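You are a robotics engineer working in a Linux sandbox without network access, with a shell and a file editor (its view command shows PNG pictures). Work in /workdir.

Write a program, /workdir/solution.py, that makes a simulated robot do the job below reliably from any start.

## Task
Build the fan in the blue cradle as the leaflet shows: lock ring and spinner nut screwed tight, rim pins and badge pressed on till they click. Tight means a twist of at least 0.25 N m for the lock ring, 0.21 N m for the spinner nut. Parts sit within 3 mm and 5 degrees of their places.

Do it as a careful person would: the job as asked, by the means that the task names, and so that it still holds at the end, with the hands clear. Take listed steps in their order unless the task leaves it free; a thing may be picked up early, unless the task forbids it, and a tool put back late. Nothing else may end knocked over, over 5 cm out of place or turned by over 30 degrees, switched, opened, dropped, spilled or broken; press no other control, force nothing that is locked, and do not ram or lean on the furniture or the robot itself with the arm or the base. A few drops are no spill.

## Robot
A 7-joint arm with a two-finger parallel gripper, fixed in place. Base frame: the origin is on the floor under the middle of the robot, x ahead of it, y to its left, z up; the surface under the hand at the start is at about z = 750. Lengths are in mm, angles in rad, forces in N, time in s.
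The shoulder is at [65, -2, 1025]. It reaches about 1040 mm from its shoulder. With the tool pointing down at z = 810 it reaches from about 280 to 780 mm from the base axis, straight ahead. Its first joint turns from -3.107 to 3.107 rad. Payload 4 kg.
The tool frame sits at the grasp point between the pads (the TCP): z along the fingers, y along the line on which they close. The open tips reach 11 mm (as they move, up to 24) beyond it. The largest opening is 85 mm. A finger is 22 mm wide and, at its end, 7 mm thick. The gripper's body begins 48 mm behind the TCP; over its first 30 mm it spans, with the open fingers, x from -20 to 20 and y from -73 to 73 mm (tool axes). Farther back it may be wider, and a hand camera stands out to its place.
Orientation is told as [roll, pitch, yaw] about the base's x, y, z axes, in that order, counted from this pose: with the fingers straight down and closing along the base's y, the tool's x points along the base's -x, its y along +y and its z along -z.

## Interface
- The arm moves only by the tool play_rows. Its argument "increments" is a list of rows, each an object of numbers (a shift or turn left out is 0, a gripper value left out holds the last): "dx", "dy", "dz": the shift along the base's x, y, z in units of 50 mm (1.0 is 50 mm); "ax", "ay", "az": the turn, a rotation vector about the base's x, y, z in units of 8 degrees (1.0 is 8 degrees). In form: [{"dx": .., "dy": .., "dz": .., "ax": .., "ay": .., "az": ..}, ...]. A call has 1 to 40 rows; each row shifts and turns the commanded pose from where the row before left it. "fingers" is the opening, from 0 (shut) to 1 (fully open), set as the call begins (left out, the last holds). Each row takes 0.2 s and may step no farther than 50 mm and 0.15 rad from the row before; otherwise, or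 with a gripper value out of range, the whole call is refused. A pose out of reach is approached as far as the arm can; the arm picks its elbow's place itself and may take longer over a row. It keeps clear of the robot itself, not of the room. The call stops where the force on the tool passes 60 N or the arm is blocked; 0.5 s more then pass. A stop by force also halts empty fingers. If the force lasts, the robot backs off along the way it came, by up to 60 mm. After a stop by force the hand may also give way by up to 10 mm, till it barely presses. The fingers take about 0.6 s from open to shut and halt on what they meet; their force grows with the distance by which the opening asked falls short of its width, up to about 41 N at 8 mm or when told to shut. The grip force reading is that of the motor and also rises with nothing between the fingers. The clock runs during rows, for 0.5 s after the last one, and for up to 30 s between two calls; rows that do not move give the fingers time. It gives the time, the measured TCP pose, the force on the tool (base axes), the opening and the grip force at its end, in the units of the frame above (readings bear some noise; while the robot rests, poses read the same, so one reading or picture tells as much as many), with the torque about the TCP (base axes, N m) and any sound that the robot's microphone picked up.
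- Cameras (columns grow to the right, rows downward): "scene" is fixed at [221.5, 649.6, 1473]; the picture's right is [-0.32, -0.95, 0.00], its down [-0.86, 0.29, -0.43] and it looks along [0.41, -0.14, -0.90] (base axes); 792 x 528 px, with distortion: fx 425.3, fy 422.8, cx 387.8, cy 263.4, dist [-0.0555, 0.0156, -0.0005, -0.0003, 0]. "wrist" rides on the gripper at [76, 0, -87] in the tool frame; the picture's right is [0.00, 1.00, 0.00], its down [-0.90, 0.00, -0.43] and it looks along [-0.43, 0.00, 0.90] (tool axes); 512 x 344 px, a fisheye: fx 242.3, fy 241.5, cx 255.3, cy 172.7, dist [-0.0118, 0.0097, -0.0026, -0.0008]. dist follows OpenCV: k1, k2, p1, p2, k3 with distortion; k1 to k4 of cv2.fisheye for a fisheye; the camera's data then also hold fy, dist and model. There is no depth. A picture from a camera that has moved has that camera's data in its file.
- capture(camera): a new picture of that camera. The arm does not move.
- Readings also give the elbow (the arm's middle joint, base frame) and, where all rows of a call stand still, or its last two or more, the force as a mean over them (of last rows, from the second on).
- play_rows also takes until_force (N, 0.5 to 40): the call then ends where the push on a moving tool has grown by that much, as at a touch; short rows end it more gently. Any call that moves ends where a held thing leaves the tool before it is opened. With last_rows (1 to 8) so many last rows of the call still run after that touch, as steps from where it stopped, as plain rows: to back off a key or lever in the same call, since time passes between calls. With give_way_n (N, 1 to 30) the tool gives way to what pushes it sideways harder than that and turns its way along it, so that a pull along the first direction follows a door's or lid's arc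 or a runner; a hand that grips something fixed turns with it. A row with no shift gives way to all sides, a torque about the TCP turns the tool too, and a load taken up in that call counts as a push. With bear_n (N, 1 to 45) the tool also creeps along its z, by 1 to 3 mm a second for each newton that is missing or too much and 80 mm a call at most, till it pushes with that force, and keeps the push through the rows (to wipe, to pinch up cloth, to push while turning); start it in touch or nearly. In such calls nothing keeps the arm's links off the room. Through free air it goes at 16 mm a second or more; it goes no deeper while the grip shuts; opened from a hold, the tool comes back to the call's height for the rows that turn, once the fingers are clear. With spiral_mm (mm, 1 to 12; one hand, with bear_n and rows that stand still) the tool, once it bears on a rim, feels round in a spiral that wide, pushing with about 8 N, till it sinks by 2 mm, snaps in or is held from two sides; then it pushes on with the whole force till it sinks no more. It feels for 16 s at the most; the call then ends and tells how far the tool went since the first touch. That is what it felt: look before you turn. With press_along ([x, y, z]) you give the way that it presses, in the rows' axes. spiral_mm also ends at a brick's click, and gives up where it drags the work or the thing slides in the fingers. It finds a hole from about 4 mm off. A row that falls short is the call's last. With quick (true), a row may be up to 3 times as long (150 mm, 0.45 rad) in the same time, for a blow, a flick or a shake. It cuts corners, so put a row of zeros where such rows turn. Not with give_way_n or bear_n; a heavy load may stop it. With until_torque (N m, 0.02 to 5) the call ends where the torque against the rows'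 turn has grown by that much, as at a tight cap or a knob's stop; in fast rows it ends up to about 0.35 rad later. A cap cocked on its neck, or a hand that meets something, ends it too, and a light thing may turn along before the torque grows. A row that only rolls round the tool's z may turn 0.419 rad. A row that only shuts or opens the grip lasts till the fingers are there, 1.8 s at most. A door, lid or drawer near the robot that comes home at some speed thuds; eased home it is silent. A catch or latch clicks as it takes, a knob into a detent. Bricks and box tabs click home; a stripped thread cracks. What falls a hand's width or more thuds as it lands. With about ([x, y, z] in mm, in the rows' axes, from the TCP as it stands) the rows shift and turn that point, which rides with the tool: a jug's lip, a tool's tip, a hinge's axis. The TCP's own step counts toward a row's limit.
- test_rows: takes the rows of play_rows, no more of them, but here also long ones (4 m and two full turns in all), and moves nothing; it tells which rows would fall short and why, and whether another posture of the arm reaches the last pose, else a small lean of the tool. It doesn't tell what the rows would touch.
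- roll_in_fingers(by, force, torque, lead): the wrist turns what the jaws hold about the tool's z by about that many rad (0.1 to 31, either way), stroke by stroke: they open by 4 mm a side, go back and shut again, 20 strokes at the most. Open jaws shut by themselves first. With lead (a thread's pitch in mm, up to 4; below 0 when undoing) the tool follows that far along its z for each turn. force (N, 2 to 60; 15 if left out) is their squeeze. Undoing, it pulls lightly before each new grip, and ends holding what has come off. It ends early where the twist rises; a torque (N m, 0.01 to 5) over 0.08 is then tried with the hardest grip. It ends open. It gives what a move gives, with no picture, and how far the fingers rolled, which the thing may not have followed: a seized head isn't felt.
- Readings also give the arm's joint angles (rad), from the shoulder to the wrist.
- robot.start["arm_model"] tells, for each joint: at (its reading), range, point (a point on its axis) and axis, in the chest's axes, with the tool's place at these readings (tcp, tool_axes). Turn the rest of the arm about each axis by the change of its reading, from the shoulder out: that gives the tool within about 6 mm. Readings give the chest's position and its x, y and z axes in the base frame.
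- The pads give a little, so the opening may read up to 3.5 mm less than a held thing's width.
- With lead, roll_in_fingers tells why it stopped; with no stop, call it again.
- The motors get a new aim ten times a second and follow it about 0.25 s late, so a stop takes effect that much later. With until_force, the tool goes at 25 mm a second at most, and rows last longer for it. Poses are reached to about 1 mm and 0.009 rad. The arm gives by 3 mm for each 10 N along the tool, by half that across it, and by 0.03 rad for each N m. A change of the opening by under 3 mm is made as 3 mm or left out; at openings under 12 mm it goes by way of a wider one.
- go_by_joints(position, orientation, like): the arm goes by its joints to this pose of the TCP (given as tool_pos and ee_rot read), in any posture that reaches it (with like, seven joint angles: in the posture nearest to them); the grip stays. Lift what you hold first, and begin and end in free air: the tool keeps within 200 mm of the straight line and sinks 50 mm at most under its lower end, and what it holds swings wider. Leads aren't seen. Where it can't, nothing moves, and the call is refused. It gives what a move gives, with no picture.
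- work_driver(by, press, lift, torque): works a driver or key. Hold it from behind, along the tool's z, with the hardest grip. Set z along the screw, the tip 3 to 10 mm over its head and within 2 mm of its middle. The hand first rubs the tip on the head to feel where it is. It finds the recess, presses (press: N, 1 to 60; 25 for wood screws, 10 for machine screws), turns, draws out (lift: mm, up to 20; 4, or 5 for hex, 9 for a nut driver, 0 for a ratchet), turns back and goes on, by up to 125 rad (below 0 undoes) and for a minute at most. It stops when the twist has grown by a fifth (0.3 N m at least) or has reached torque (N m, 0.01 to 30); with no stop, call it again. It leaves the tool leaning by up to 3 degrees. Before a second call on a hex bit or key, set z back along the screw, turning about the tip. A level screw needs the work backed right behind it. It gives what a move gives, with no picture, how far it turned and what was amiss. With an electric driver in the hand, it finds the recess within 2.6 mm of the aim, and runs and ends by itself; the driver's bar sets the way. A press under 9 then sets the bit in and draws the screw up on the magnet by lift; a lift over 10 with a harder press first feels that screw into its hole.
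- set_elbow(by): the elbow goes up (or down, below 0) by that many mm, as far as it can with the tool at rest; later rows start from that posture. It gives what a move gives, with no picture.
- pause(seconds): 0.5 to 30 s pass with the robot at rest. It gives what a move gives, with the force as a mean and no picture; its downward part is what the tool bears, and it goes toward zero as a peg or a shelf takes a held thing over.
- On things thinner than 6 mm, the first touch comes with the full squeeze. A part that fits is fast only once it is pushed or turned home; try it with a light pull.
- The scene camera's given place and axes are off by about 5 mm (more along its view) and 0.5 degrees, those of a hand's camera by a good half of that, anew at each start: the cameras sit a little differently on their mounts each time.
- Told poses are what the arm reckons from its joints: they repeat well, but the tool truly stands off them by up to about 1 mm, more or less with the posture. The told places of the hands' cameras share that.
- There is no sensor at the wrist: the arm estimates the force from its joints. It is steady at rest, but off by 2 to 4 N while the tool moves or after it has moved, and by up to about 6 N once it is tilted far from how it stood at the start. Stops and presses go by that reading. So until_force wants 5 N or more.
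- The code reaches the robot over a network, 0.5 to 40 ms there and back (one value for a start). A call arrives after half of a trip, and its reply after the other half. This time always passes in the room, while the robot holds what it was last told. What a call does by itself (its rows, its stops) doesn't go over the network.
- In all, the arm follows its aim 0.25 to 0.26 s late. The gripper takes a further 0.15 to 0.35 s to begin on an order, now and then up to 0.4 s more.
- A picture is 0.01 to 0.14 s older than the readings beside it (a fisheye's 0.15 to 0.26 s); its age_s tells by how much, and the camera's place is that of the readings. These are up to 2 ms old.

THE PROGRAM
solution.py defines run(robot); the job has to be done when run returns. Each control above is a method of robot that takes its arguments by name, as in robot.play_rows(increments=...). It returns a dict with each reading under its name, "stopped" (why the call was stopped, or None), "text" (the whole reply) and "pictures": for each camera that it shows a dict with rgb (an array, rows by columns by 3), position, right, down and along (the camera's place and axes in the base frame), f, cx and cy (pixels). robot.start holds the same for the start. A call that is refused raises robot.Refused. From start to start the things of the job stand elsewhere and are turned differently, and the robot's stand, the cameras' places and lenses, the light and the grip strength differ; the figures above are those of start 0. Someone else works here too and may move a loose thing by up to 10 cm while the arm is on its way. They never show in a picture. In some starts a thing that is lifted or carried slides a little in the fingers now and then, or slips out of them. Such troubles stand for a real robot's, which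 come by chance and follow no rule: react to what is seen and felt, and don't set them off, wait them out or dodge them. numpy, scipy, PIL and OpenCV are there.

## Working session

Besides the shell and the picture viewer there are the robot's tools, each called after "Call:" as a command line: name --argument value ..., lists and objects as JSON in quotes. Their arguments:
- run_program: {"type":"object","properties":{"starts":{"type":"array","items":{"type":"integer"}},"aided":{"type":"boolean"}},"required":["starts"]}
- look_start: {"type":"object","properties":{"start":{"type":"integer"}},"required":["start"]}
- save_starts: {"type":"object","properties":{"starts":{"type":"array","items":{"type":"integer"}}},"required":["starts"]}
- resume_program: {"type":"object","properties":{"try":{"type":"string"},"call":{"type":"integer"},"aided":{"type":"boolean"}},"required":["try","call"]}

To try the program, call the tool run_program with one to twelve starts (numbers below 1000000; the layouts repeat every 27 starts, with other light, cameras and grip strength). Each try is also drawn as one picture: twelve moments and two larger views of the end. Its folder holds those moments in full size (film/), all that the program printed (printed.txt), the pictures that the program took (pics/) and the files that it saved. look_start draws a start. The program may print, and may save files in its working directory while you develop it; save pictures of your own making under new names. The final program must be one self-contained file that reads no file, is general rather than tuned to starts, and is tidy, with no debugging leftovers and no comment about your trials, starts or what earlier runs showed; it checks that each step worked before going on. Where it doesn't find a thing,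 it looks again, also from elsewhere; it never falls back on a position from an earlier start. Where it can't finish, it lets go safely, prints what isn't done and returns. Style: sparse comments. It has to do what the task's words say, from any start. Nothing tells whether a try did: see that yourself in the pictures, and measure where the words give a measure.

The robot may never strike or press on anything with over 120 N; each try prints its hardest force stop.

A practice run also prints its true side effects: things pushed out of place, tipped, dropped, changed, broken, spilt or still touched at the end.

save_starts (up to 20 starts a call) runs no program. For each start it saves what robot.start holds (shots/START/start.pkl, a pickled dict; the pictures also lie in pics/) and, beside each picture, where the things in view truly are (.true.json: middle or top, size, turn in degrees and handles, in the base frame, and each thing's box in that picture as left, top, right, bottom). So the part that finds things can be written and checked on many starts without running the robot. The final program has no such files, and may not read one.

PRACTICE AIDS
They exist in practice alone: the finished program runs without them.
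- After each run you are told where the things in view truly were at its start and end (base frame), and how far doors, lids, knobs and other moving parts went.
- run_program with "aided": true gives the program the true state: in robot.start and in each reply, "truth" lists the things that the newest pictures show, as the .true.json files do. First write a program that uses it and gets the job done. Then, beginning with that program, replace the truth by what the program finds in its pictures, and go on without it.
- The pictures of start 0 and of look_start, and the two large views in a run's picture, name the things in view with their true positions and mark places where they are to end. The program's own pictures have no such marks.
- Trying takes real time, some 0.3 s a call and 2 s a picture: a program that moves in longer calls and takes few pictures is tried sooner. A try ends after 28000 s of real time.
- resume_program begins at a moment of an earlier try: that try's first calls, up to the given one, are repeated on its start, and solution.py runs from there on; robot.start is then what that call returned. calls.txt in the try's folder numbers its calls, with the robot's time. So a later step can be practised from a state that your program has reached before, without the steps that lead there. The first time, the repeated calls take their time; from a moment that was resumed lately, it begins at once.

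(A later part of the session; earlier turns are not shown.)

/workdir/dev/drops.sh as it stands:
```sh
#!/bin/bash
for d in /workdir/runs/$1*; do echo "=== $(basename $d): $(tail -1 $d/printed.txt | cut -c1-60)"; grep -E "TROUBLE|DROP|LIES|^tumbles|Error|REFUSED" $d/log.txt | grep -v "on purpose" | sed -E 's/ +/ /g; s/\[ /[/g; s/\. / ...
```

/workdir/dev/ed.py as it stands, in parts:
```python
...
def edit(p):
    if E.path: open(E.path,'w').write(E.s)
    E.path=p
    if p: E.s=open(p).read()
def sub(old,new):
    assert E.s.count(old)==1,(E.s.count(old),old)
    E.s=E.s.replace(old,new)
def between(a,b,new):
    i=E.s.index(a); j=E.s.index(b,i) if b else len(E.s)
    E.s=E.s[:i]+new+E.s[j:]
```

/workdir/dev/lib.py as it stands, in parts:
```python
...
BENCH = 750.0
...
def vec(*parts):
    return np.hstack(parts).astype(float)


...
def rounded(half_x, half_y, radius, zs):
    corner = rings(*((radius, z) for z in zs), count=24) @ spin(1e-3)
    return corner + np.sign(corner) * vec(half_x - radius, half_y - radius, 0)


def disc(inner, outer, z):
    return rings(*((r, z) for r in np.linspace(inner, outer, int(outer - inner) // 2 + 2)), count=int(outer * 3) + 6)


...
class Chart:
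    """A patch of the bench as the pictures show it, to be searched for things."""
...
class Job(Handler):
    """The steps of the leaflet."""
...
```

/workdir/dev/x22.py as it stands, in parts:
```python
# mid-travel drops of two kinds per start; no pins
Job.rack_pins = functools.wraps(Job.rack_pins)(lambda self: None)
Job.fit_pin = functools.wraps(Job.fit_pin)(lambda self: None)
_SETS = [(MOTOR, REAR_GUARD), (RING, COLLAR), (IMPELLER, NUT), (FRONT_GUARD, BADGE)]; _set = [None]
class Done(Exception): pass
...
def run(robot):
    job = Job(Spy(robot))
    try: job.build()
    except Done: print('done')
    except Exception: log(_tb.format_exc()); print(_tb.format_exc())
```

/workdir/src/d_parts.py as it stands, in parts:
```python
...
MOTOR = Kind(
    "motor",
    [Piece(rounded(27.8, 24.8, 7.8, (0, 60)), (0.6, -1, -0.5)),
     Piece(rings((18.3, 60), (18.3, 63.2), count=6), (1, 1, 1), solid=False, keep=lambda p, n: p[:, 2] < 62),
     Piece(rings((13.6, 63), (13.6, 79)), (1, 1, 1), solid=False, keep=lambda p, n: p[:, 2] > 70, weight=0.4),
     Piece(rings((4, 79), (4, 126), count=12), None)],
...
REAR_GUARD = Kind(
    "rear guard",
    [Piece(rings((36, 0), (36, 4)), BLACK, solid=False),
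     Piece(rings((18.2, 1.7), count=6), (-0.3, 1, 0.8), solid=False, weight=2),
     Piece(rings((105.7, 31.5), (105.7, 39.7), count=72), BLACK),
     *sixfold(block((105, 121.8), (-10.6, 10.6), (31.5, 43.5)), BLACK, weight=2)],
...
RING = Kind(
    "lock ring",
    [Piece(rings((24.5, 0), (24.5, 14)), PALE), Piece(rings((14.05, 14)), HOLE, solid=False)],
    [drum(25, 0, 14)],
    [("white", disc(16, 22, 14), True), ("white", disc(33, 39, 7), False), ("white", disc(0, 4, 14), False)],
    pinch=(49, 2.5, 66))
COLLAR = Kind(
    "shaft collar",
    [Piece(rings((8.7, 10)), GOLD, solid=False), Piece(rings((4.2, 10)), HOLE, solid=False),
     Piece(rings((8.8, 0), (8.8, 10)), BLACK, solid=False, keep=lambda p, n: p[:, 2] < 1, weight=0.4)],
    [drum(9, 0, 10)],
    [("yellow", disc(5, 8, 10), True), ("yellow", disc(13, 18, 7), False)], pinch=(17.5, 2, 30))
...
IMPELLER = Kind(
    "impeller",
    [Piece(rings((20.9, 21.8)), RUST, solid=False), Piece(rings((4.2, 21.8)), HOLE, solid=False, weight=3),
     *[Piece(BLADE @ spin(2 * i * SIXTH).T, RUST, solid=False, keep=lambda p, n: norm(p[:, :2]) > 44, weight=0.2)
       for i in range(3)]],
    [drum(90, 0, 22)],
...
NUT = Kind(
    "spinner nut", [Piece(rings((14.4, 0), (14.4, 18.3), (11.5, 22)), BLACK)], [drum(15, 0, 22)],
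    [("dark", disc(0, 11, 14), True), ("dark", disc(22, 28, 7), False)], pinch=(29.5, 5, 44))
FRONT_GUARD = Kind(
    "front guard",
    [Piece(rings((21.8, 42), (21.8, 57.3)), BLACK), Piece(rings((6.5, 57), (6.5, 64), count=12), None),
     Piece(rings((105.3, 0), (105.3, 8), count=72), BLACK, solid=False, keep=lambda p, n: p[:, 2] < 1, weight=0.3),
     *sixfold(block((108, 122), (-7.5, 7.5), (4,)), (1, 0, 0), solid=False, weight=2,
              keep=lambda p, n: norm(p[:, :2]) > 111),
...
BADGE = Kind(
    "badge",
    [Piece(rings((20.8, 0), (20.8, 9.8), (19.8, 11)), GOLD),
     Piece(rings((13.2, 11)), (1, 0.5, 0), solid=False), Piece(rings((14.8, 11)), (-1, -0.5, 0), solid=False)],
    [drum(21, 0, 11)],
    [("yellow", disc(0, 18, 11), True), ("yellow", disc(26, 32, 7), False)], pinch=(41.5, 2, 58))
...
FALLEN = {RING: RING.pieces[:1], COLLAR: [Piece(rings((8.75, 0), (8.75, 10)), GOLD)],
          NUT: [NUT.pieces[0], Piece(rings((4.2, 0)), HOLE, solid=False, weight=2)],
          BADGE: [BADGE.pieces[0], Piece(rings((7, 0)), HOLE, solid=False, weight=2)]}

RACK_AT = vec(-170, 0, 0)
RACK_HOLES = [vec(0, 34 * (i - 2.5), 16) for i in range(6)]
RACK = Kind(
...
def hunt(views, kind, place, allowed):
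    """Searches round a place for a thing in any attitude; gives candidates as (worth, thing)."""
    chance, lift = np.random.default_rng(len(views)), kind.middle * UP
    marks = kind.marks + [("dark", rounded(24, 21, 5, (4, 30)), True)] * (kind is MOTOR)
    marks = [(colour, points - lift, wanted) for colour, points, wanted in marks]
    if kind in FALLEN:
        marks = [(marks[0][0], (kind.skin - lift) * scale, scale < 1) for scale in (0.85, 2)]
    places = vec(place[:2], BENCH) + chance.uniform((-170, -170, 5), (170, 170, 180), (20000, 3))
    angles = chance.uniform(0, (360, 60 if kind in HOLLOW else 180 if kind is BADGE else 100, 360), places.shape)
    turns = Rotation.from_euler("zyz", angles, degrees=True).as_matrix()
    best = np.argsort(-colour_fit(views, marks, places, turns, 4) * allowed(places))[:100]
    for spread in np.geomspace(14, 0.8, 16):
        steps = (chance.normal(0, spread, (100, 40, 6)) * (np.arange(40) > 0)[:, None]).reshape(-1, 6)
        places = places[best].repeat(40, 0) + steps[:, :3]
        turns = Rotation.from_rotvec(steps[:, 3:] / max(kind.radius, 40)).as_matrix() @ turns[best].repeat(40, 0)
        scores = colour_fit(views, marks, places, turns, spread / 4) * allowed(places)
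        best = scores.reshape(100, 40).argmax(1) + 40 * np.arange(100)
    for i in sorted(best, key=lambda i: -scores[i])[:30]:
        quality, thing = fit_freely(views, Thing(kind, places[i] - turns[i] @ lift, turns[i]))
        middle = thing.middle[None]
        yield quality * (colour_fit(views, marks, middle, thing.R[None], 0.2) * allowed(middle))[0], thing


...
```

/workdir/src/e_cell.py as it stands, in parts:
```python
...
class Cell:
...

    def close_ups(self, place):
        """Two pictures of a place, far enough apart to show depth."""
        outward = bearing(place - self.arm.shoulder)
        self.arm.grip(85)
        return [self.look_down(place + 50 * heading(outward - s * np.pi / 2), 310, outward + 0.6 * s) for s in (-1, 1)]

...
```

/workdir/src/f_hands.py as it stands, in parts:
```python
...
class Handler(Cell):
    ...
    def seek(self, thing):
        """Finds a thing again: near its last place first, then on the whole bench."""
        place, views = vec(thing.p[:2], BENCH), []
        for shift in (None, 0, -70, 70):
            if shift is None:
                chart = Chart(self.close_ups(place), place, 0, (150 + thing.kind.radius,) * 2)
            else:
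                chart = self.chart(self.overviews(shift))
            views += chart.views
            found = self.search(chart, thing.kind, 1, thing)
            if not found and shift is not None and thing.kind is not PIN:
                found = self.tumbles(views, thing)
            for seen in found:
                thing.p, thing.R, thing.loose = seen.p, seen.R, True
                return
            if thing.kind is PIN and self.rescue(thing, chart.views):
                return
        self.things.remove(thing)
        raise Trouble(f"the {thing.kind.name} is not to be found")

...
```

View /tmp/c.png

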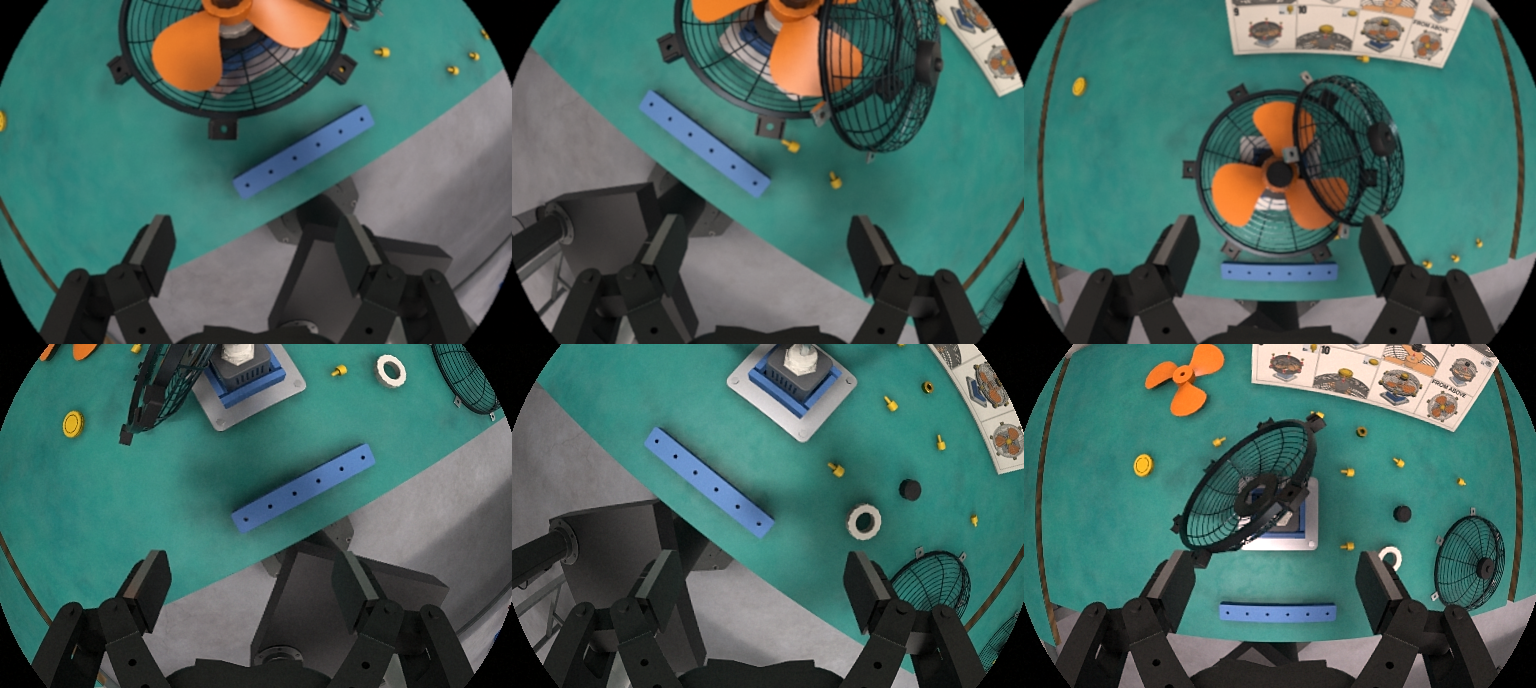

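```bash
cd /workdir && PYTHONPATH=dev python - <<'E'
from ed import *
edit('src/e_cell.py')
sub("def close_ups(self, place):","def close_ups(self, place, height=310):")
sub("np.pi / 2), 310, outward","np.pi / 2), height, outward")
edit('src/f_hands.py')
sub('''                chart = Chart(self.close_ups(place), place, 0, (150 + thing.kind.radius,) * 2)
''','''                chart = Chart(self.close_ups(place, 305 + size), place, 0, (150 + size,) * 2)
''')
sub("        place, views = vec(thing.p[:2], BENCH), []","        place, size, views = vec(thing.p[:2], BENCH), thing.kind.radius, []")
edit('src/d_parts.py')
sub('''    marks = kind.marks + [("dark", rounded(24, 21, 5, (4, 30)), True)] * (kind is MOTOR)
''','''    marks = kind.marks + [("dark", rounded(24, 21, 5, (4, 30)), True)] * (kind is MOTOR)
    marks += [("dark", marks[0][1] * [1.25, 1.25, 1], False)] * (kind.radius > 100)
''')
edit('dev/x22.py')
sub("Job.rack_pins = functools.wraps(Job.rack_pins)(lambda self: None)\n","")
sub("[(MOTOR, REAR_GUARD), (RING, COLLAR), (IMPELLER, NUT), (FRONT_GUARD, BADGE)]","[(COLLAR, NUT), (IMPELLER, BADGE), (NUT, FRONT_GUARD), (FRONT_GUARD, BADGE)]")
edit(None)
E
dev/build.sh dev/spy2.py dev/x11.py dev/x20.py dev/x22.py
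```

```text
(no output)
```

Call:
run_program --starts '[78,79,81,82,83,85]' --aided true

```text
start 78: the program ran to its end; ended at 882 s after 480 calls; force stops 0; side effects: none; picture: runs/067_start78/film.png
truly, at the start (base frame, mm): fan motor middle [536.0, 385.0, 813.0], turned -138.0 degrees; dished rear guard middle [105.0, 512.0, 772.0], turned -44.0 degrees; shaft collar middle [540.0, 303.0, 755.0], turned -123.0 degrees; small impeller middle [434.0, 683.0, 761.0], turned 109.0 degrees; small front guard middle [592.0, -5.0, 782.0], turned 106.0 degrees; lock ring middle [449.0, 223.0, 757.0], turned -40.0 degrees; spinner nut middle [530.0, 207.0, 761.0], turned 133.0 degrees; centre badge middle [260.0, 599.0, 755.0], turned 12.0 degrees; rim pin middle [346.0, 478.0, 756.0], turned -114.0 degrees; rim pin middle [273.0, 414.0, 756.0], turned 76.0 degrees; rim pin middle [298.0, 292.0, 756.0], turned -22.0 degrees; rim pin middle [492.0, 280.0, 756.0], turned 39.0 degrees; rim pin middle [421.0, 108.0, 756.0], turned 0.0 degrees; rim pin middle [584.0, 287.0, 756.0], turned 135.0 degrees
truly, at the end (base frame, mm): fan motor middle [374.0, 361.0, 823.0], turned -45.0 degrees; dished rear guard middle [374.0, 360.0, 842.0], turned -47.0 degrees; shaft collar middle [374.0, 360.0, 845.0], turned -93.0 degrees; small impeller middle [310.0, 421.0, 869.0], turned 95.0 degrees; small front guard middle [592.0, -5.0, 782.0], turned 106.0 degrees; lock ring middle [374.0, 361.0, 831.0], turned -48.0 degrees; spinner nut middle [530.0, 207.0, 761.0], turned 133.0 degrees; centre badge middle [262.0, 601.0, 755.0], turned 10.0 degrees; rim pin middle [291.0, 205.0, 766.0], turned -32.0 degrees; rim pin middle [195.0,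 301.0, 766.0], turned 105.0 degrees; rim pin middle [218.0, 277.0, 766.0], turned 78.0 degrees; rim pin middle [266.0, 229.0, 766.0], turned 58.0 degrees; rim pin middle [243.0, 253.0, 766.0], turned 120.0 degrees; leaflet middle [709.0, 453.0, 883.0], turned -53.0 degrees
Traceback (most recent call last):
  File "solution.py", line 1680, in attempt
    step(*details)
    ~~~~^^^^^^^^^^
  File "solution.py", line 1553, in slide_on
    thing = self.put_on(kind, turns, rest)
  File "solution.py", line 1799, in g
    try: r = f(self, *a, **k)
             ~^^^^^^^^^^^^^^^
  File "solution.py", line 1539, in put_on
    self.travel(*tool_for(self.hold, p + clear * UP, R))
    ~~~~~~~~~~~^^^^^^^^^^^^^^^^^^^^^^^^^^^^^^^^^^^^^^^^^
  File "solution.py", line 1930, in travel
    return _travel2(self, p, R)
  File "solution.py", line 1893, in travel
    raise Trouble('dropped on purpose')
<run_path>.Trouble: dropped on purpose

During handling of the above exception, another exception occurred:

Traceback (most recent call last):
  File "solution.py", line 1940, in run
    try: job.build()
         ~~~~~~~~~^^
  File "solution.py", line 1695, in build
    trouble = self.attempt(*steps[0][1:])
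  File "solution.py", line 1854, in attempt
    log('>> STEP', name, 't', self.robot.last['time']); r = _attempt(self, step, *a)
                                                            ~~~~~~~~^^^^^^^^^^^^^^^^
  File "solution.py", line 1682, in attempt
    self.recover()
    ~~~~~~~~~~~~^^
  File "solution.py", line 1799, in g
    try: r = f(self, *a, **k)
             ~^^^^^^^^^^^^^^^
  File "solution.py", line 1675, in recover
    self.seek(thing)
    ~~~~~~~~~^^^^^^^
  File "solution.py", line 1911, in seek
    try: return _seek(self, thing)
                ~~~~~^^^^^^^^^^^^^
  File "solution.py", line 1799, in g
    try: r = f(self, *a, **k)
             ~^^^^^^^^^^^^^^^
  File "solution.py", line 1320, in seek
    found = self.tumbles(views, thing)
  File "solution.py", line 1901, in tumbles
    r = _tumbles(self, views, thing); log('tumbles', _show(r), [rel(t.p + t.R[:, 2] * t.kind.height / 2) for t in r]); return r
  File "solution.py", line 1053, in tumbles
    worth, seen = max(hunt(views, thing.kind, thing.p, allowed), key=lambda found: found[0])
                  ~~~^^^^^^^^^^^^^^^^^^^^^^^^^^^^^^^^^^^^^^^^^^^^^^^^^^^^^^^^^^^^^^^^^^^^^^^
  File "solution.py", line 734, in hunt
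    marks += [("dark", marks[0][1] * [1.25, 1.25, 1], False)] * (kind.radius > 100)
             ~~~~~~~~~~~~~~~~~~~~~~~~~~~~~~~~~~~~~~~~~~~~~~~~~^~~~~~~~~~~~~~~~~~~~~
TypeError: can't multiply sequence by non-int of type 'numpy.bool'

start 79: the program ran to its end; ended at 1431 s after 681 calls; force stops 0; side effects: none; picture: runs/067_start79/film.png
truly, at the start (base frame, mm): fan motor middle [582.0, 207.0, 813.0], turned 91.0 degrees; dished rear guard middle [289.0, 465.0, 772.0], turned -53.0 degrees; shaft collar middle [635.0, 156.0, 755.0], turned -36.0 degrees; small impeller middle [561.0, 673.0, 761.0], turned 47.0 degrees; small front guard middle [766.0, -19.0, 782.0], turned 86.0 degrees; lock ring middle [959.0, 150.0, 757.0], turned -180.0 degrees; spinner nut middle [686.0, 328.0, 761.0], turned 130.0 degrees; centre badge middle [469.0, 535.0, 755.0], turned -96.0 degrees; rim pin middle [532.0, 460.0, 756.0], turned 84.0 degrees; rim pin middle [441.0, 284.0, 756.0], turned -130.0 degrees; rim pin middle [686.0, 261.0, 756.0], turned -90.0 degrees; rim pin middle [574.0, 417.0, 756.0], turned -105.0 degrees; rim pin middle [565.0, 104.0, 756.0], turned 24.0 degrees; rim pin middle [432.0, 332.0, 756.0], turned -143.0 degrees
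truly, at the end (base frame, mm): fan motor middle [551.0, 326.0, 823.0], turned 136.0 degrees; dished rear guard middle [551.0, 326.0, 842.0], turned -107.0 degrees; small impeller middle [559.0, 324.0, 861.0], turned 30.0 degrees; small front guard middle [618.0, 232.0, 859.0], turned 115.0 degrees; lock ring middle [551.0, 326.0, 831.0], turned -100.0 degrees; spinner nut middle [551.0, 326.0, 883.0], turned 172.0 degrees; centre badge middle [469.0, 535.0, 755.0], turned -96.0 degrees; rim pin middle [491.0, 145.0, 766.0], turned -15.0 degrees; rim pin middle [371.0, 265.0, 766.0], turned 30.0 degrees; rim pin middle [443.0, 194.0, 766.0], turned 150.0 degrees; rim pin middle [395.0, 242.0, 766.0], turned 149.0 degrees; rim pin middle [419.0, 217.0, 766.0], turned 13.0 degrees; rim pin middle [468.0, 169.0, 766.0], turned 27.0 degrees; leaflet middle [801.0, 419.0, 883.0], turned -50.0 degrees
, line 1680, in attempt
    step(*details)
    ~~~~^^^^^^^^^^
  File "solution.py", line 1602, in fit_front_guard
    self.slide_on(FRONT_GUARD, rear.yaw + np.arange(6) * SIXTH)
    ~~~~~~~~~~~~~^^^^^^^^^^^^^^^^^^^^^^^^^^^^^^^^^^^^^^^^^^^^^^
  File "solution.py", line 1553, in slide_on
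    thing = self.put_on(kind, turns, rest)
  File "solution.py", line 1799, in g
    try: r = f(self, *a, **k)
             ~^^^^^^^^^^^^^^^
  File "solution.py", line 1539, in put_on
    self.travel(*tool_for(self.hold, p + clear * UP, R))
    ~~~~~~~~~~~^^^^^^^^^^^^^^^^^^^^^^^^^^^^^^^^^^^^^^^^^
  File "solution.py", line 1930, in travel
    return _travel2(self, p, R)
  File "solution.py", line 1893, in travel
    raise Trouble('dropped on purpose')
<run_path>.Trouble: dropped on purpose

During handling of the above exception, another exception occurred:

Traceback (most recent call last):
  File "solution.py", line 1940, in run
    try: job.build()
         ~~~~~~~~~^^
  File "solution.py", line 1695, in build
    trouble = self.attempt(*steps[0][1:])
  File "solution.py", line 1854, in attempt
    log('>> STEP', name, 't', self.robot.last['time']); r = _attempt(self, step, *a)
                                                            ~~~~~~~~^^^^^^^^^^^^^^^^
  File "solution.py", line 1682, in attempt
    self.recover()
    ~~~~~~~~~~~~^^
  File "solution.py", line 1799, in g
    try: r = f(self, *a, **k)
             ~^^^^^^^^^^^^^^^
  File "solution.py", line 1675, in recover
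    self.seek(thing)
    ~~~~~~~~~^^^^^^^
  File "solution.py", line 1911, in seek
    try: return _seek(self, thing)
                ~~~~~^^^^^^^^^^^^^
  File "solution.py", line 1799, in g
    try: r = f(self, *a, **k)
             ~^^^^^^^^^^^^^^^
  File "solution.py", line 1320, in seek
    found = self.tumbles(views, thing)
  File "solution.py", line 1901, in tumbles
    r = _tumbles(self, views, thing); log('tumbles', _show(r), [rel(t.p + t.R[:, 2] * t.kind.height / 2) for t in r]); return r
  File "solution.py", line 1053, in tumbles
    worth, seen = max(hunt(views, thing.kind, thing.p, allowed), key=lambda found: found[0])
                  ~~~^^^^^^^^^^^^^^^^^^^^^^^^^^^^^^^^^^^^^^^^^^^^^^^^^^^^^^^^^^^^^^^^^^^^^^^
  File "solution.py", line 734, in hunt
    marks += [("dark", marks[0][1] * [1.25, 1.25, 1], False)] * (kind.radius > 100)
             ~~~~~~~~~~~~~~~~~~~~~~~~~~~~~~~~~~~~~~~~~~~~~~~~~^~~~~~~~~~~~~~~~~~~~~
TypeError: can't multiply sequence by non-int of type 'numpy.bool'

start 81: the program ran to its end; ended at 948 s after 494 calls; force stops 0; side effects: none; picture: runs/067_start81/film.png
truly, at the start (base frame, mm): fan motor middle [633.0, 340.0, 813.0], turned -141.0 degrees; dished rear guard middle [307.0, 426.0, 772.0], turned -44.0 degrees; shaft collar middle [525.0, 111.0, 755.0], turned -116.0 degrees; small impeller middle [549.0, 592.0, 761.0], turned -59.0 degrees; small front guard middle [748.0, 6.0, 782.0], turned -40.0 degrees; lock ring middle [831.0, 182.0, 757.0], turned -7.0 degrees; spinner nut middle [645.0, 136.0, 761.0], turned -137.0 degrees; centre badge middle [328.0, 650.0, 755.0], turned -169.0 degrees; rim pin middle [485.0, 340.0, 756.0], turned 3.0 degrees; rim pin middle [451.0, 171.0,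 756.0], turned -159.0 degrees; rim pin middle [434.0, 241.0, 756.0], turned -93.0 degrees; rim pin middle [499.0, 163.0, 756.0], turned -110.0 degrees; rim pin middle [356.0, 231.0, 756.0], turned -62.0 degrees; rim pin middle [703.0, 188.0, 756.0], turned 32.0 degrees
truly, at the end (base frame, mm): fan motor middle [551.0, 255.0, 823.0], turned -44.0 degrees; dished rear guard middle [551.0, 255.0, 842.0], turned -107.0 degrees; shaft collar middle [551.0, 255.0, 845.0], turned 172.0 degrees; small impeller middle [538.0, 298.0, 879.0], turned -111.0 degrees; small front guard middle [748.0, 6.0, 782.0], turned -40.0 degrees; lock ring middle [551.0, 255.0, 831.0], turned -42.0 degrees; spinner nut middle [562.0, 25.0, 761.0], turned -137.0 degrees; centre badge middle [328.0, 650.0, 755.0], turned -169.0 degrees; rim pin middle [443.0, 123.0, 766.0], turned -150.0 degrees; rim pin middle [371.0, 195.0, 766.0], turned 46.0 degrees; rim pin middle [492.0, 74.0, 766.0], turned 14.0 degrees; rim pin middle [467.0, 98.0, 766.0], turned 31.0 degrees; rim pin middle [395.0, 171.0, 766.0], turned -21.0 degrees; rim pin middle [419.0, 146.0, 766.0], turned 0.0 degrees; leaflet middle [900.0, 342.0, 883.0], turned -46.0 degrees
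Traceback (most recent call last):
  File "solution.py", line 1680, in attempt
    step(*details)
    ~~~~^^^^^^^^^^
  File "solution.py", line 1553, in slide_on
    thing = self.put_on(kind, turns, rest)
  File "solution.py", line 1799, in g
    try: r = f(self, *a, **k)
             ~^^^^^^^^^^^^^^^
  File "solution.py", line 1539, in put_on
    self.travel(*tool_for(self.hold, p + clear * UP, R))
    ~~~~~~~~~~~^^^^^^^^^^^^^^^^^^^^^^^^^^^^^^^^^^^^^^^^^
  File "solution.py", line 1930, in travel
    return _travel2(self, p, R)
  File "solution.py", line 1893, in travel
    raise Trouble('dropped on purpose')
<run_path>.Trouble: dropped on purpose

During handling of the above exception, another exception occurred:

Traceback (most recent call last):
  File "solution.py", line 1940, in run
    try: job.build()
         ~~~~~~~~~^^
  File "solution.py", line 1695, in build
    trouble = self.attempt(*steps[0][1:])
  File "solution.py", line 1854, in attempt
    log('>> STEP', name, 't', self.robot.last['time']); r = _attempt(self, step, *a)
                                                            ~~~~~~~~^^^^^^^^^^^^^^^^
  File "solution.py", line 1682, in attempt
    self.recover()
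    ~~~~~~~~~~~~^^
  File "solution.py", line 1799, in g
    try: r = f(self, *a, **k)
             ~^^^^^^^^^^^^^^^
  File "solution.py", line 1675, in recover
    self.seek(thing)
    ~~~~~~~~~^^^^^^^
  File "solution.py", line 1911, in seek
    try: return _seek(self, thing)
                ~~~~~^^^^^^^^^^^^^
  File "solution.py", line 1799, in g
    try: r = f(self, *a, **k)
             ~^^^^^^^^^^^^^^^
  File "solution.py", line 1320, in seek
    found = self.tumbles(views, thing)
  File "solution.py", line 1901, in tumbles
    r = _tumbles(self, views, thing); log('tumbles', _show(r), [rel(t.p + t.R[:, 2] * t.kind.height / 2) for t in r]); return r
  File "solution.py", line 1053, in tumbles
    worth, seen = max(hunt(views, thing.kind, thing.p, allowed), key=lambda found: found[0])
                  ~~~^^^^^^^^^^^^^^^^^^^^^^^^^^^^^^^^^^^^^^^^^^^^^^^^^^^^^^^^^^^^^^^^^^^^^^^
  File "solution.py", line 734, in hunt
    marks += [("dark", marks[0][1] * [1.25, 1.25, 1], False)] * (kind.radius > 100)
             ~~~~~~~~~~~~~~~~~~~~~~~~~~~~~~~~~~~~~~~~~~~~~~~~~^~~~~~~~~~~~~~~~~~~~~
TypeError: can't multiply sequence by non-int of type 'numpy.bool'

start 82: the program ran to its end; ended at 554 s after 344 calls; force stops 0; side effects: none; picture: runs/067_start82/film.png
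truly, at the start (base frame, mm): fan motor middle [479.0, 226.0, 813.0], turned -83.0 degrees; dished rear guard middle [184.0, 509.0, 772.0], turned -45.0 degrees; shaft collar middle [598.0, 376.0, 755.0], turned 100.0 degrees; small impeller middle [419.0, 646.0, 761.0], turned -25.0 degrees; small front guard middle [639.0, 22.0, 782.0], turned 125.0 degrees; lock ring middle [608.0, 286.0, 757.0], turned -70.0 degrees; spinner nut middle [735.0, 277.0, 761.0], turned -102.0 degrees; centre badge middle [264.0, 769.0, 755.0], turned 121.0 degrees; rim pin middle [386.0, 461.0, 756.0], turned -16.0 degrees; rim pin middle [532.0, 470.0, 756.0], turned 42.0 degrees; rim pin middle [476.0, 133.0, 756.0], turned -151.0 degrees; rim pin middle [208.0, 290.0, 756.0], turned -30.0 degrees; rim pin middle [346.0, 337.0, 756.0], turned -140.0 degrees; rim pin middle [563.0, 416.0, 756.0], turned 68.0 degrees; leaflet middle [750.0, 495.0, 883.0], turned -42.0 degrees
truly, at the end (base frame, mm): fan motor middle [502.0, 188.0, 778.0], turned 115.0 degrees; dished rear guard middle [184.0, 509.0, 772.0], turned -45.0 degrees; shaft collar middle [598.0, 376.0, 755.0], turned 100.0 degrees; small impeller middle [419.0, 646.0, 761.0], turned -25.0 degrees; small front guard middle [639.0, 22.0, 782.0], turned 125.0 degrees; lock ring middle [608.0, 286.0, 757.0], turned -70.0 degrees; spinner nut middle [735.0, 277.0, 761.0], turned -102.0 degrees; centre badge middle [264.0, 769.0, 755.0], turned 121.0 degrees; rim pin middle [265.0, 301.0, 766.0], turned 70.0 degrees; rim pin middle [361.0, 204.0, 766.0], turned 60.0 degrees; rim pin middle [289.0, 276.0, 766.0], turned 92.0 degrees; rim pin middle [385.0, 180.0, 766.0], turned -59.0 degrees; rim pin middle [337.0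, 229.0, 766.0], turned -89.0 degrees; rim pin middle [314.0, 253.0, 766.0], turned 28.0 degrees
Traceback (most recent call last):
  File "solution.py", line 1680, in attempt
    step(*details)
    ~~~~^^^^^^^^^^
  File "solution.py", line 1799, in g
    try: r = f(self, *a, **k)
             ~^^^^^^^^^^^^^^^
  File "solution.py", line 1526, in fit_motor
    self.travel(*tool_for(self.hold, p + 44 * UP, R))
    ~~~~~~~~~~~^^^^^^^^^^^^^^^^^^^^^^^^^^^^^^^^^^^^^^
  File "solution.py", line 1930, in travel
    return _travel2(self, p, R)
  File "solution.py", line 1894, in travel
    return _travel(self, p, R)
  File "solution.py", line 889, in travel
    raise Trouble(f"stopped on the way ({arm.reply['stopped']})")
<run_path>.Trouble: stopped on the way (stopped in row 5: the held thing left the tool; the commanded pose is now the measured one)

During handling of the above exception, another exception occurred:

Traceback (most recent call last):
  File "solution.py", line 1940, in run
    try: job.build()
         ~~~~~~~~~^^
  File "solution.py", line 1695, in build
    trouble = self.attempt(*steps[0][1:])
  File "solution.py", line 1854, in attempt
    log('>> STEP', name, 't', self.robot.last['time']); r = _attempt(self, step, *a)
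                                                            ~~~~~~~~^^^^^^^^^^^^^^^^
  File "solution.py", line 1682, in attempt
    self.recover()
    ~~~~~~~~~~~~^^
  File "solution.py", line 1799, in g
    try: r = f(self, *a, **k)
             ~^^^^^^^^^^^^^^^
  File "solution.py", line 1675, in recover
    self.seek(thing)
    ~~~~~~~~~^^^^^^^
  File "solution.py", line 1911, in seek
    try: return _seek(self, thing)
                ~~~~~^^^^^^^^^^^^^
  File "solution.py", line 1799, in g
    try: r = f(self, *a, **k)
             ~^^^^^^^^^^^^^^^
  File "solution.py", line 1320, in seek
    found = self.tumbles(views, thing)
  File "solution.py", line 1901, in tumbles
    r = _tumbles(self, views, thing); log('tumbles', _show(r), [rel(t.p + t.R[:, 2] * t.kind.height / 2) for t in r]); return r
  File "solution.py", line 1053, in tumbles
    worth, seen = max(hunt(views, thing.kind, thing.p, allowed), key=lambda found: found[0])
                  ~~~^^^^^^^^^^^^^^^^^^^^^^^^^^^^^^^^^^^^^^^^^^^^^^^^^^^^^^^^^^^^^^^^^^^^^^^
  File "solution.py", line 734, in hunt
    marks += [("dark", marks[0][1] * [1.25, 1.25, 1], False)] * (kind.radius > 100)
             ~~~~~~~~~~~~~~~~~~~~~~~~~~~~~~~~~~~~~~~~~~~~~~~~~^~~~~~~~~~~~~~~~~~~~~
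TypeError: can't multiply sequence by non-int of type 'numpy.bool'

start 83: the program ran to its end; ended at 1237 s after 559 calls; force stops 0; side effects: none; picture: runs/067_start83/film.png
truly, at the start (base frame, mm): fan motor middle [419.0, 474.0, 813.0], turned -123.0 degrees; dished rear guard middle [94.0, 535.0, 772.0], turned -40.0 degrees; shaft collar middle [452.0, 326.0, 755.0], turned -129.0 degrees; small impeller middle [337.0, 745.0, 761.0], turned -77.0 degrees; small front guard middle [511.0, 105.0, 782.0], turned 5.0 degrees; lock ring middle [597.0, 379.0, 757.0], turned -45.0 degrees; spinner nut middle [713.0, 224.0, 761.0], turned 94.0 degrees; centre badge middle [112.0, 763.0, 755.0], turned 113.0 degrees; rim pin middle [479.0, 378.0, 756.0], turned 27.0 degrees; rim pin middle [229.0, 409.0, 756.0], turned 145.0 degrees; rim pin middle [326.0, 272.0, 756.0], turned 59.0 degrees; rim pin middle [277.0, 174.0, 756.0], turned 18.0 degrees; rim pin middle [493.0, 459.0, 756.0], turned -100.0 degrees; rim pin middle [265.0, 301.0, 756.0], turned -94.0 degrees
truly, at the end (base frame, mm): fan motor middle [339.0, 396.0, 823.0], turned 135.0 degrees; dished rear guard middle [339.0, 396.0, 842.0], turned -108.0 degrees; small impeller middle [334.0, 390.0, 861.0], turned -91.0 degrees; small front guard middle [357.0, 386.0, 897.0], turned 16.0 degrees; lock ring middle [339.0, 396.0, 831.0], turned 130.0 degrees; spinner nut middle [339.0, 396.0, 883.0], turned 48.0 degrees; centre badge middle [112.0, 763.0, 755.0], turned 113.0 degrees; rim pin middle [208.0, 288.0, 766.0], turned 54.0 degrees; rim pin middle [255.0, 240.0, 766.0], turned 104.0 degrees; rim pin middle [279.0, 217.0, 766.0], turned 61.0 degrees; rim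 pin middle [232.0, 264.0, 766.0], turned 91.0 degrees; rim pin middle [184.0, 312.0, 766.0], turned 121.0 degrees; rim pin middle [158.0, 336.0, 766.0], turned 59.0 degrees
, line 1680, in attempt
    step(*details)
    ~~~~^^^^^^^^^^
  File "solution.py", line 1602, in fit_front_guard
    self.slide_on(FRONT_GUARD, rear.yaw + np.arange(6) * SIXTH)
    ~~~~~~~~~~~~~^^^^^^^^^^^^^^^^^^^^^^^^^^^^^^^^^^^^^^^^^^^^^^
  File "solution.py", line 1553, in slide_on
    thing = self.put_on(kind, turns, rest)
  File "solution.py", line 1799, in g
    try: r = f(self, *a, **k)
             ~^^^^^^^^^^^^^^^
  File "solution.py", line 1539, in put_on
    self.travel(*tool_for(self.hold, p + clear * UP, R))
    ~~~~~~~~~~~^^^^^^^^^^^^^^^^^^^^^^^^^^^^^^^^^^^^^^^^^
  File "solution.py", line 1930, in travel
    return _travel2(self, p, R)
  File "solution.py", line 1893, in travel
    raise Trouble('dropped on purpose')
<run_path>.Trouble: dropped on purpose

During handling of the above exception, another exception occurred:

Traceback (most recent call last):
  File "solution.py", line 1940, in run
    try: job.build()
         ~~~~~~~~~^^
  File "solution.py", line 1695, in build
    trouble = self.attempt(*steps[0][1:])
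  File "solution.py", line 1854, in attempt
    log('>> STEP', name, 't', self.robot.last['time']); r = _attempt(self, step, *a)
                                                            ~~~~~~~~^^^^^^^^^^^^^^^^
  File "solution.py", line 1682, in attempt
    self.recover()
    ~~~~~~~~~~~~^^
  File "solution.py", line 1799, in g
    try: r = f(self, *a, **k)
             ~^^^^^^^^^^^^^^^
  File "solution.py", line 1675, in recover
    self.seek(thing)
    ~~~~~~~~~^^^^^^^
  File "solution.py", line 1911, in seek
    try: return _seek(self, thing)
                ~~~~~^^^^^^^^^^^^^
  File "solution.py", line 1799, in g
    try: r = f(self, *a, **k)
             ~^^^^^^^^^^^^^^^
  File "solution.py", line 1320, in seek
    found = self.tumbles(views, thing)
  File "solution.py", line 1901, in tumbles
    r = _tumbles(self, views, thing); log('tumbles', _show(r), [rel(t.p + t.R[:, 2] * t.kind.height / 2) for t in r]); return r
  File "solution.py", line 1053, in tumbles
    worth, seen = max(hunt(views, thing.kind, thing.p, allowed), key=lambda found: found[0])
                  ~~~^^^^^^^^^^^^^^^^^^^^^^^^^^^^^^^^^^^^^^^^^^^^^^^^^^^^^^^^^^^^^^^^^^^^^^^
  File "solution.py", line 734, in hunt
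    marks += [("dark", marks[0][1] * [1.25, 1.25, 1], False)] * (kind.radius > 100)
             ~~~~~~~~~~~~~~~~~~~~~~~~~~~~~~~~~~~~~~~~~~~~~~~~~^~~~~~~~~~~~~~~~~~~~~
TypeError: can't multiply sequence by non-int of type 'numpy.bool'

start 85: the program ran to its end; ended at 1147 s after 522 calls; force stops 0; side effects: none; picture: runs/067_start85/film.png
truly, at the start (base frame, mm): fan motor middle [531.0, 333.0, 813.0], turned 136.0 degrees; dished rear guard middle [116.0, 547.0, 772.0], turned -46.0 degrees; shaft collar middle [873.0, 188.0, 755.0], turned -180.0 degrees; small impeller middle [380.0, 688.0, 761.0], turned -28.0 degrees; small front guard middle [644.0, 147.0, 782.0], turned 42.0 degrees; lock ring middle [462.0, 529.0, 757.0], turned -120.0 degrees; spinner nut middle [769.0, 19.0, 761.0], turned -70.0 degrees; centre badge middle [223.0, 860.0, 755.0], turned 122.0 degrees; rim pin middle [308.0, 338.0, 756.0], turned 113.0 degrees; rim pin middle [327.0, 292.0, 756.0], turned 19.0 degrees; rim pin middle [451.0, 266.0, 756.0], turned -5.0 degrees; rim pin middle [553.0, 480.0, 756.0], turned -101.0 degrees; rim pin middle [388.0, 236.0, 756.0], turned 166.0 degrees; rim pin middle [303.0, 451.0, 756.0], turned 176.0 degrees
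truly, at the end (base frame, mm): fan motor middle [410.0, 396.0, 823.0], turned 134.0 degrees; dished rear guard middle [410.0, 396.0, 842.0], turned -107.0 degrees; small impeller middle [405.0, 390.0, 861.0], turned -91.0 degrees; small front guard middle [515.0, 348.0, 850.0], turned 67.0 degrees; lock ring middle [410.0, 396.0, 831.0], turned 140.0 degrees; spinner nut middle [410.0, 396.0, 883.0], turned -116.0 degrees; centre badge middle [223.0, 860.0, 755.0], turned 122.0 degrees; rim pin middle [230.0, 337.0, 766.0], turned 105.0 degrees; rim pin middle [350.0, 216.0, 766.0], turned 45.0 degrees; rim pin middle [253.0, 312.0, 766.0], turned 45.0 degrees; rim pin middle [326.0, 240.0, 766.0], turned -31.0 degrees; rim pin middle [301.0, 264.0, 766.0], turned 46.0 degrees; rim pin middle [278.0, 288.0, 766.0], turned 152.0 degrees
, line 1680, in attempt
    step(*details)
    ~~~~^^^^^^^^^^
  File "solution.py", line 1602, in fit_front_guard
    self.slide_on(FRONT_GUARD, rear.yaw + np.arange(6) * SIXTH)
    ~~~~~~~~~~~~~^^^^^^^^^^^^^^^^^^^^^^^^^^^^^^^^^^^^^^^^^^^^^^
  File "solution.py", line 1553, in slide_on
    thing = self.put_on(kind, turns, rest)
  File "solution.py", line 1799, in g
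    try: r = f(self, *a, **k)
             ~^^^^^^^^^^^^^^^
  File "solution.py", line 1539, in put_on
    self.travel(*tool_for(self.hold, p + clear * UP, R))
    ~~~~~~~~~~~^^^^^^^^^^^^^^^^^^^^^^^^^^^^^^^^^^^^^^^^^
  File "solution.py", line 1930, in travel
    return _travel2(self, p, R)
  File "solution.py", line 1893, in travel
    raise Trouble('dropped on purpose')
<run_path>.Trouble: dropped on purpose

During handling of the above exception, another exception occurred:

Traceback (most recent call last):
  File "solution.py", line 1940, in run
    try: job.build()
         ~~~~~~~~~^^
  File "solution.py", line 1695, in build
    trouble = self.attempt(*steps[0][1:])
  File "solution.py", line 1854, in attempt
    log('>> STEP', name, 't', self.robot.last['time']); r = _attempt(self, step, *a)
                                                            ~~~~~~~~^^^^^^^^^^^^^^^^
  File "solution.py", line 1682, in attempt
    self.recover()
    ~~~~~~~~~~~~^^
  File "solution.py", line 1799, in g
    try: r = f(self, *a, **k)
             ~^^^^^^^^^^^^^^^
  File "solution.py", line 1675, in recover
    self.seek(thing)
    ~~~~~~~~~^^^^^^^
  File "solution.py", line 1911, in seek
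    try: return _seek(self, thing)
                ~~~~~^^^^^^^^^^^^^
  File "solution.py", line 1799, in g
    try: r = f(self, *a, **k)
             ~^^^^^^^^^^^^^^^
  File "solution.py", line 1320, in seek
    found = self.tumbles(views, thing)
  File "solution.py", line 1901, in tumbles
    r = _tumbles(self, views, thing); log('tumbles', _show(r), [rel(t.p + t.R[:, 2] * t.kind.height / 2) for t in r]); return r
  File "solution.py", line 1053, in tumbles
    worth, seen = max(hunt(views, thing.kind, thing.p, allowed), key=lambda found: found[0])
                  ~~~^^^^^^^^^^^^^^^^^^^^^^^^^^^^^^^^^^^^^^^^^^^^^^^^^^^^^^^^^^^^^^^^^^^^^^^
  File "solution.py", line 734, in hunt
    marks += [("dark", marks[0][1] * [1.25, 1.25, 1], False)] * (kind.radius > 100)
             ~~~~~~~~~~~~~~~~~~~~~~~~~~~~~~~~~~~~~~~~~~~~~~~~~^~~~~~~~~~~~~~~~~~~~~
TypeError: can't multiply sequence by non-int of type 'numpy.bool'
```

```bash
cd /workdir && sed -i 's/| grep -v "on purpose"/| grep -vE "on purpose|^rack_pin.*cannot be"/' dev/drops.sh; dev/drops.sh 067 100 30
```

```text
=== 067_start78: 
 DROP impeller@[19.3 298.2 151.8]y-253t0 5 13| LIES small impeller [53.6 244.5 16] 107.0 tilt 9
 DROP impeller@[-28.5 150.2 152.1]y-260t0 6 10| LIES small impeller [-3.7 88.3 119] 95.0 tilt 18|TypeError: can't multiply sequence by non-int of type 'numpy.bool'|
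=== 067_start79: 
 ! the rim pin was not gripped| ! stopped on the way (stopped in row 14: the held thing left the tool; the commanded pose is now th| ! stopped on the way (stopped in row 7: the held thing left the tool; the commanded pose is now the| LIES dished rear guard [-95.8 207.1 22] -53.0 tilt 0
 DROP front guard@[-128.6 -297.7 161]y31t0 5 15| LIES small front guard [-113.7 -263.8 32] 97.0 tilt 0
 DROP front guard@[-49.3 -158 161.3]y53t0 6 10| LIES small front guard [-19.1 -112.4 109] 115.0 tilt 45|TypeError: can't multiply sequence by non-int of type 'numpy.bool'|
=== 067_start81: 
 ! stopped on the way (stopped in row 19: the held thing left the tool; the commanded pose is now th|      2  ! stopped on the way (stopped in row 9: the held thing left the tool; the commanded pose is now the| LIES shaft collar [-172 143.7 5] -127.0 tilt 0
 DROP impeller@[51 73.7 152]y21t0 9 12| LIES small impeller [21.1 39.8 129] -111.0 tilt 12|TypeError: can't multiply sequence by non-int of type 'numpy.bool'|
=== 067_start82: 
 ! the rim pin could not be measured| ! stopped on the way (stopped in row 21: the held thing left the tool; the commanded pose is now th| ! stopped on the way (stopped in row 5: the held thing left the tool; the commanded pose is now the| LIES fan motor [-81.7 -162.2 28] 115.0 tilt 90|TypeError: can't multiply sequence by non-int of type 'numpy.bool'|
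=== 067_start83: 
 ! stopped on the way (stopped in row 24: the held thing left the tool; the commanded pose is now th| LIES small front guard [-99.7 -390.2 32] 5.0 tilt 0
 DROP front guard@[7 -81.6 160.9]y14t0 11 13| LIES small front guard [5.1 -19.7 147] 16.0 tilt 1|TypeError: can't multiply sequence by non-int of type 'numpy.bool'|
=== 067_start85: 
 LIES dished rear guard [-120 242.6 22] -47.0 tilt 0| ! stopped on the way (stopped in row 1: the held thing left the tool; the commanded pose is now the| LIES small impeller [67.4 220.9 11] -26.0 tilt 0
 DROP front guard@[21.4 -147.8 161.1]y60t0 8 12| LIES small front guard [40.2 -107.9 100] 67.0 tilt 45|TypeError: can't multiply sequence by non-int of type 'numpy.bool'|
```

```bash
cd /workdir && PYTHONPATH=dev python - <<'E'
from ed import *
edit('src/d_parts.py')
between('''    marks = kind.marks + [("dark", rounded(24''','''    places = vec(place''','''    marks = [(colour, points - lift, wanted) for colour, points, wanted in kind.marks + SIDE_MARKS.get(kind, [])]
    if kind in FALLEN:
        marks = [(marks[0][0], (kind.skin - lift) * scale, scale < 1) for scale in (0.85, 2)]
''')
sub('''
RACK_AT = vec''','''SIDE_MARKS = {MOTOR: [("dark", rounded(24, 21, 5, (4, 30)), True)],
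              REAR_GUARD: [("dark", disc(126, 131, 36), False)], FRONT_GUARD: [("dark", disc(126, 131, 4), False)]}

RACK_AT = vec''')
for f in ('dev/x22.py','dev/x11.py'):
    edit(f); sub("print(_tb.format_exc())","print(_tb.format_exc()[-300:])")
edit(None)
E
dev/build.sh dev/spy2.py dev/x11.py dev/x20.py dev/x22.py; grep -n '\] \* (' src/*.py | cut -c1-150;  OMP_NUM_THREADS=1 python dev/t_tum.py 067 | grep -v "search" | sed 's/np.float[0-9]*//g' | cut -c1-130
```

```text
src/c_view.py:93:        return q[..., :2] * (theta * self.bend(theta) / r)[..., None] * self.focal + self.centre
src/c_view.py:119:        return corners[i] + edges[i] * (1 - (ends[i] - marks) / seen[i])[:, None], planes[i], planes
src/d_parts.py:211:            other = best([(a, np.pi / 2) for a in SIDES[::2]] + [(0, np.pi)] * (len(FALLEN[kind]) > 1))
src/f_hands.py:224:        for goal in [(thing.p, thing.R)] * (thing.loose and not thing.tumbled) + goals:
src/g_job.py:97:        slack = vec(slack[:5], slack[5] * (len(kind.turns) > 1))
067_start78/tumble1 small impeller [ -3.7  88.3 119. ] 18 -> 0.85 [-10.7  87.  118.3] 18 lift 81 6s 5
      near 30 [((0.85), 18, 0.89), ((0.85), 18, 0.89), ((0.85), 18, 0.89)] false 0.00
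067_start79/tumble1 small front guard [ -19.1 -112.4  109. ] 45 -> 0.25 [ -19.2 -113.6  109. ] 45 lift 0 10s 5
      near 5 [((0.25), 45, 0.52), ((0.25), 45, 0.52), ((0.24), 45, 0.52)] false 0.05
067_start81/tumble1 small impeller [ 21.1  39.8 129. ] 12 -> 0.80 [ 28.4  38.  127.1] 11 lift 98 7s 5
      near 30 [((0.8), 11, 0.82), ((0.8), 11, 0.82), ((0.8), 11, 0.82)] false 0.00
067_start82/tumble1 fan motor [ -81.7 -162.2   28. ] 90 -> 0.41 [ -81.6 -162.9   29.2] 89 lift -0 5s 5
      near 23 [((0.41), 89, 0.69), ((0.41), 89, 0.69), ((0.41), 89, 0.69)] false 0.21
067_start83/tumble1 small front guard [  5.1 -19.7 147. ] 1 -> 0.69 [  4.7 -19.6 147.5] 1 lift 114 10s 5
      near 11 [((0.69), 1, 0.84), ((0.69), 1, 0.84), ((0.69), 1, 0.84)] false 0.18
067_start85/tumble1 small front guard [  40.2 -107.9  100. ] 45 -> 0.23 [  40.8 -108.1   99.8] 46 lift -10 10s 5
      near 5 [((0.23), 46, 0.45), ((0.23), 46, 0.45), ((0.23), 46, 0.45)] false 0.05
```

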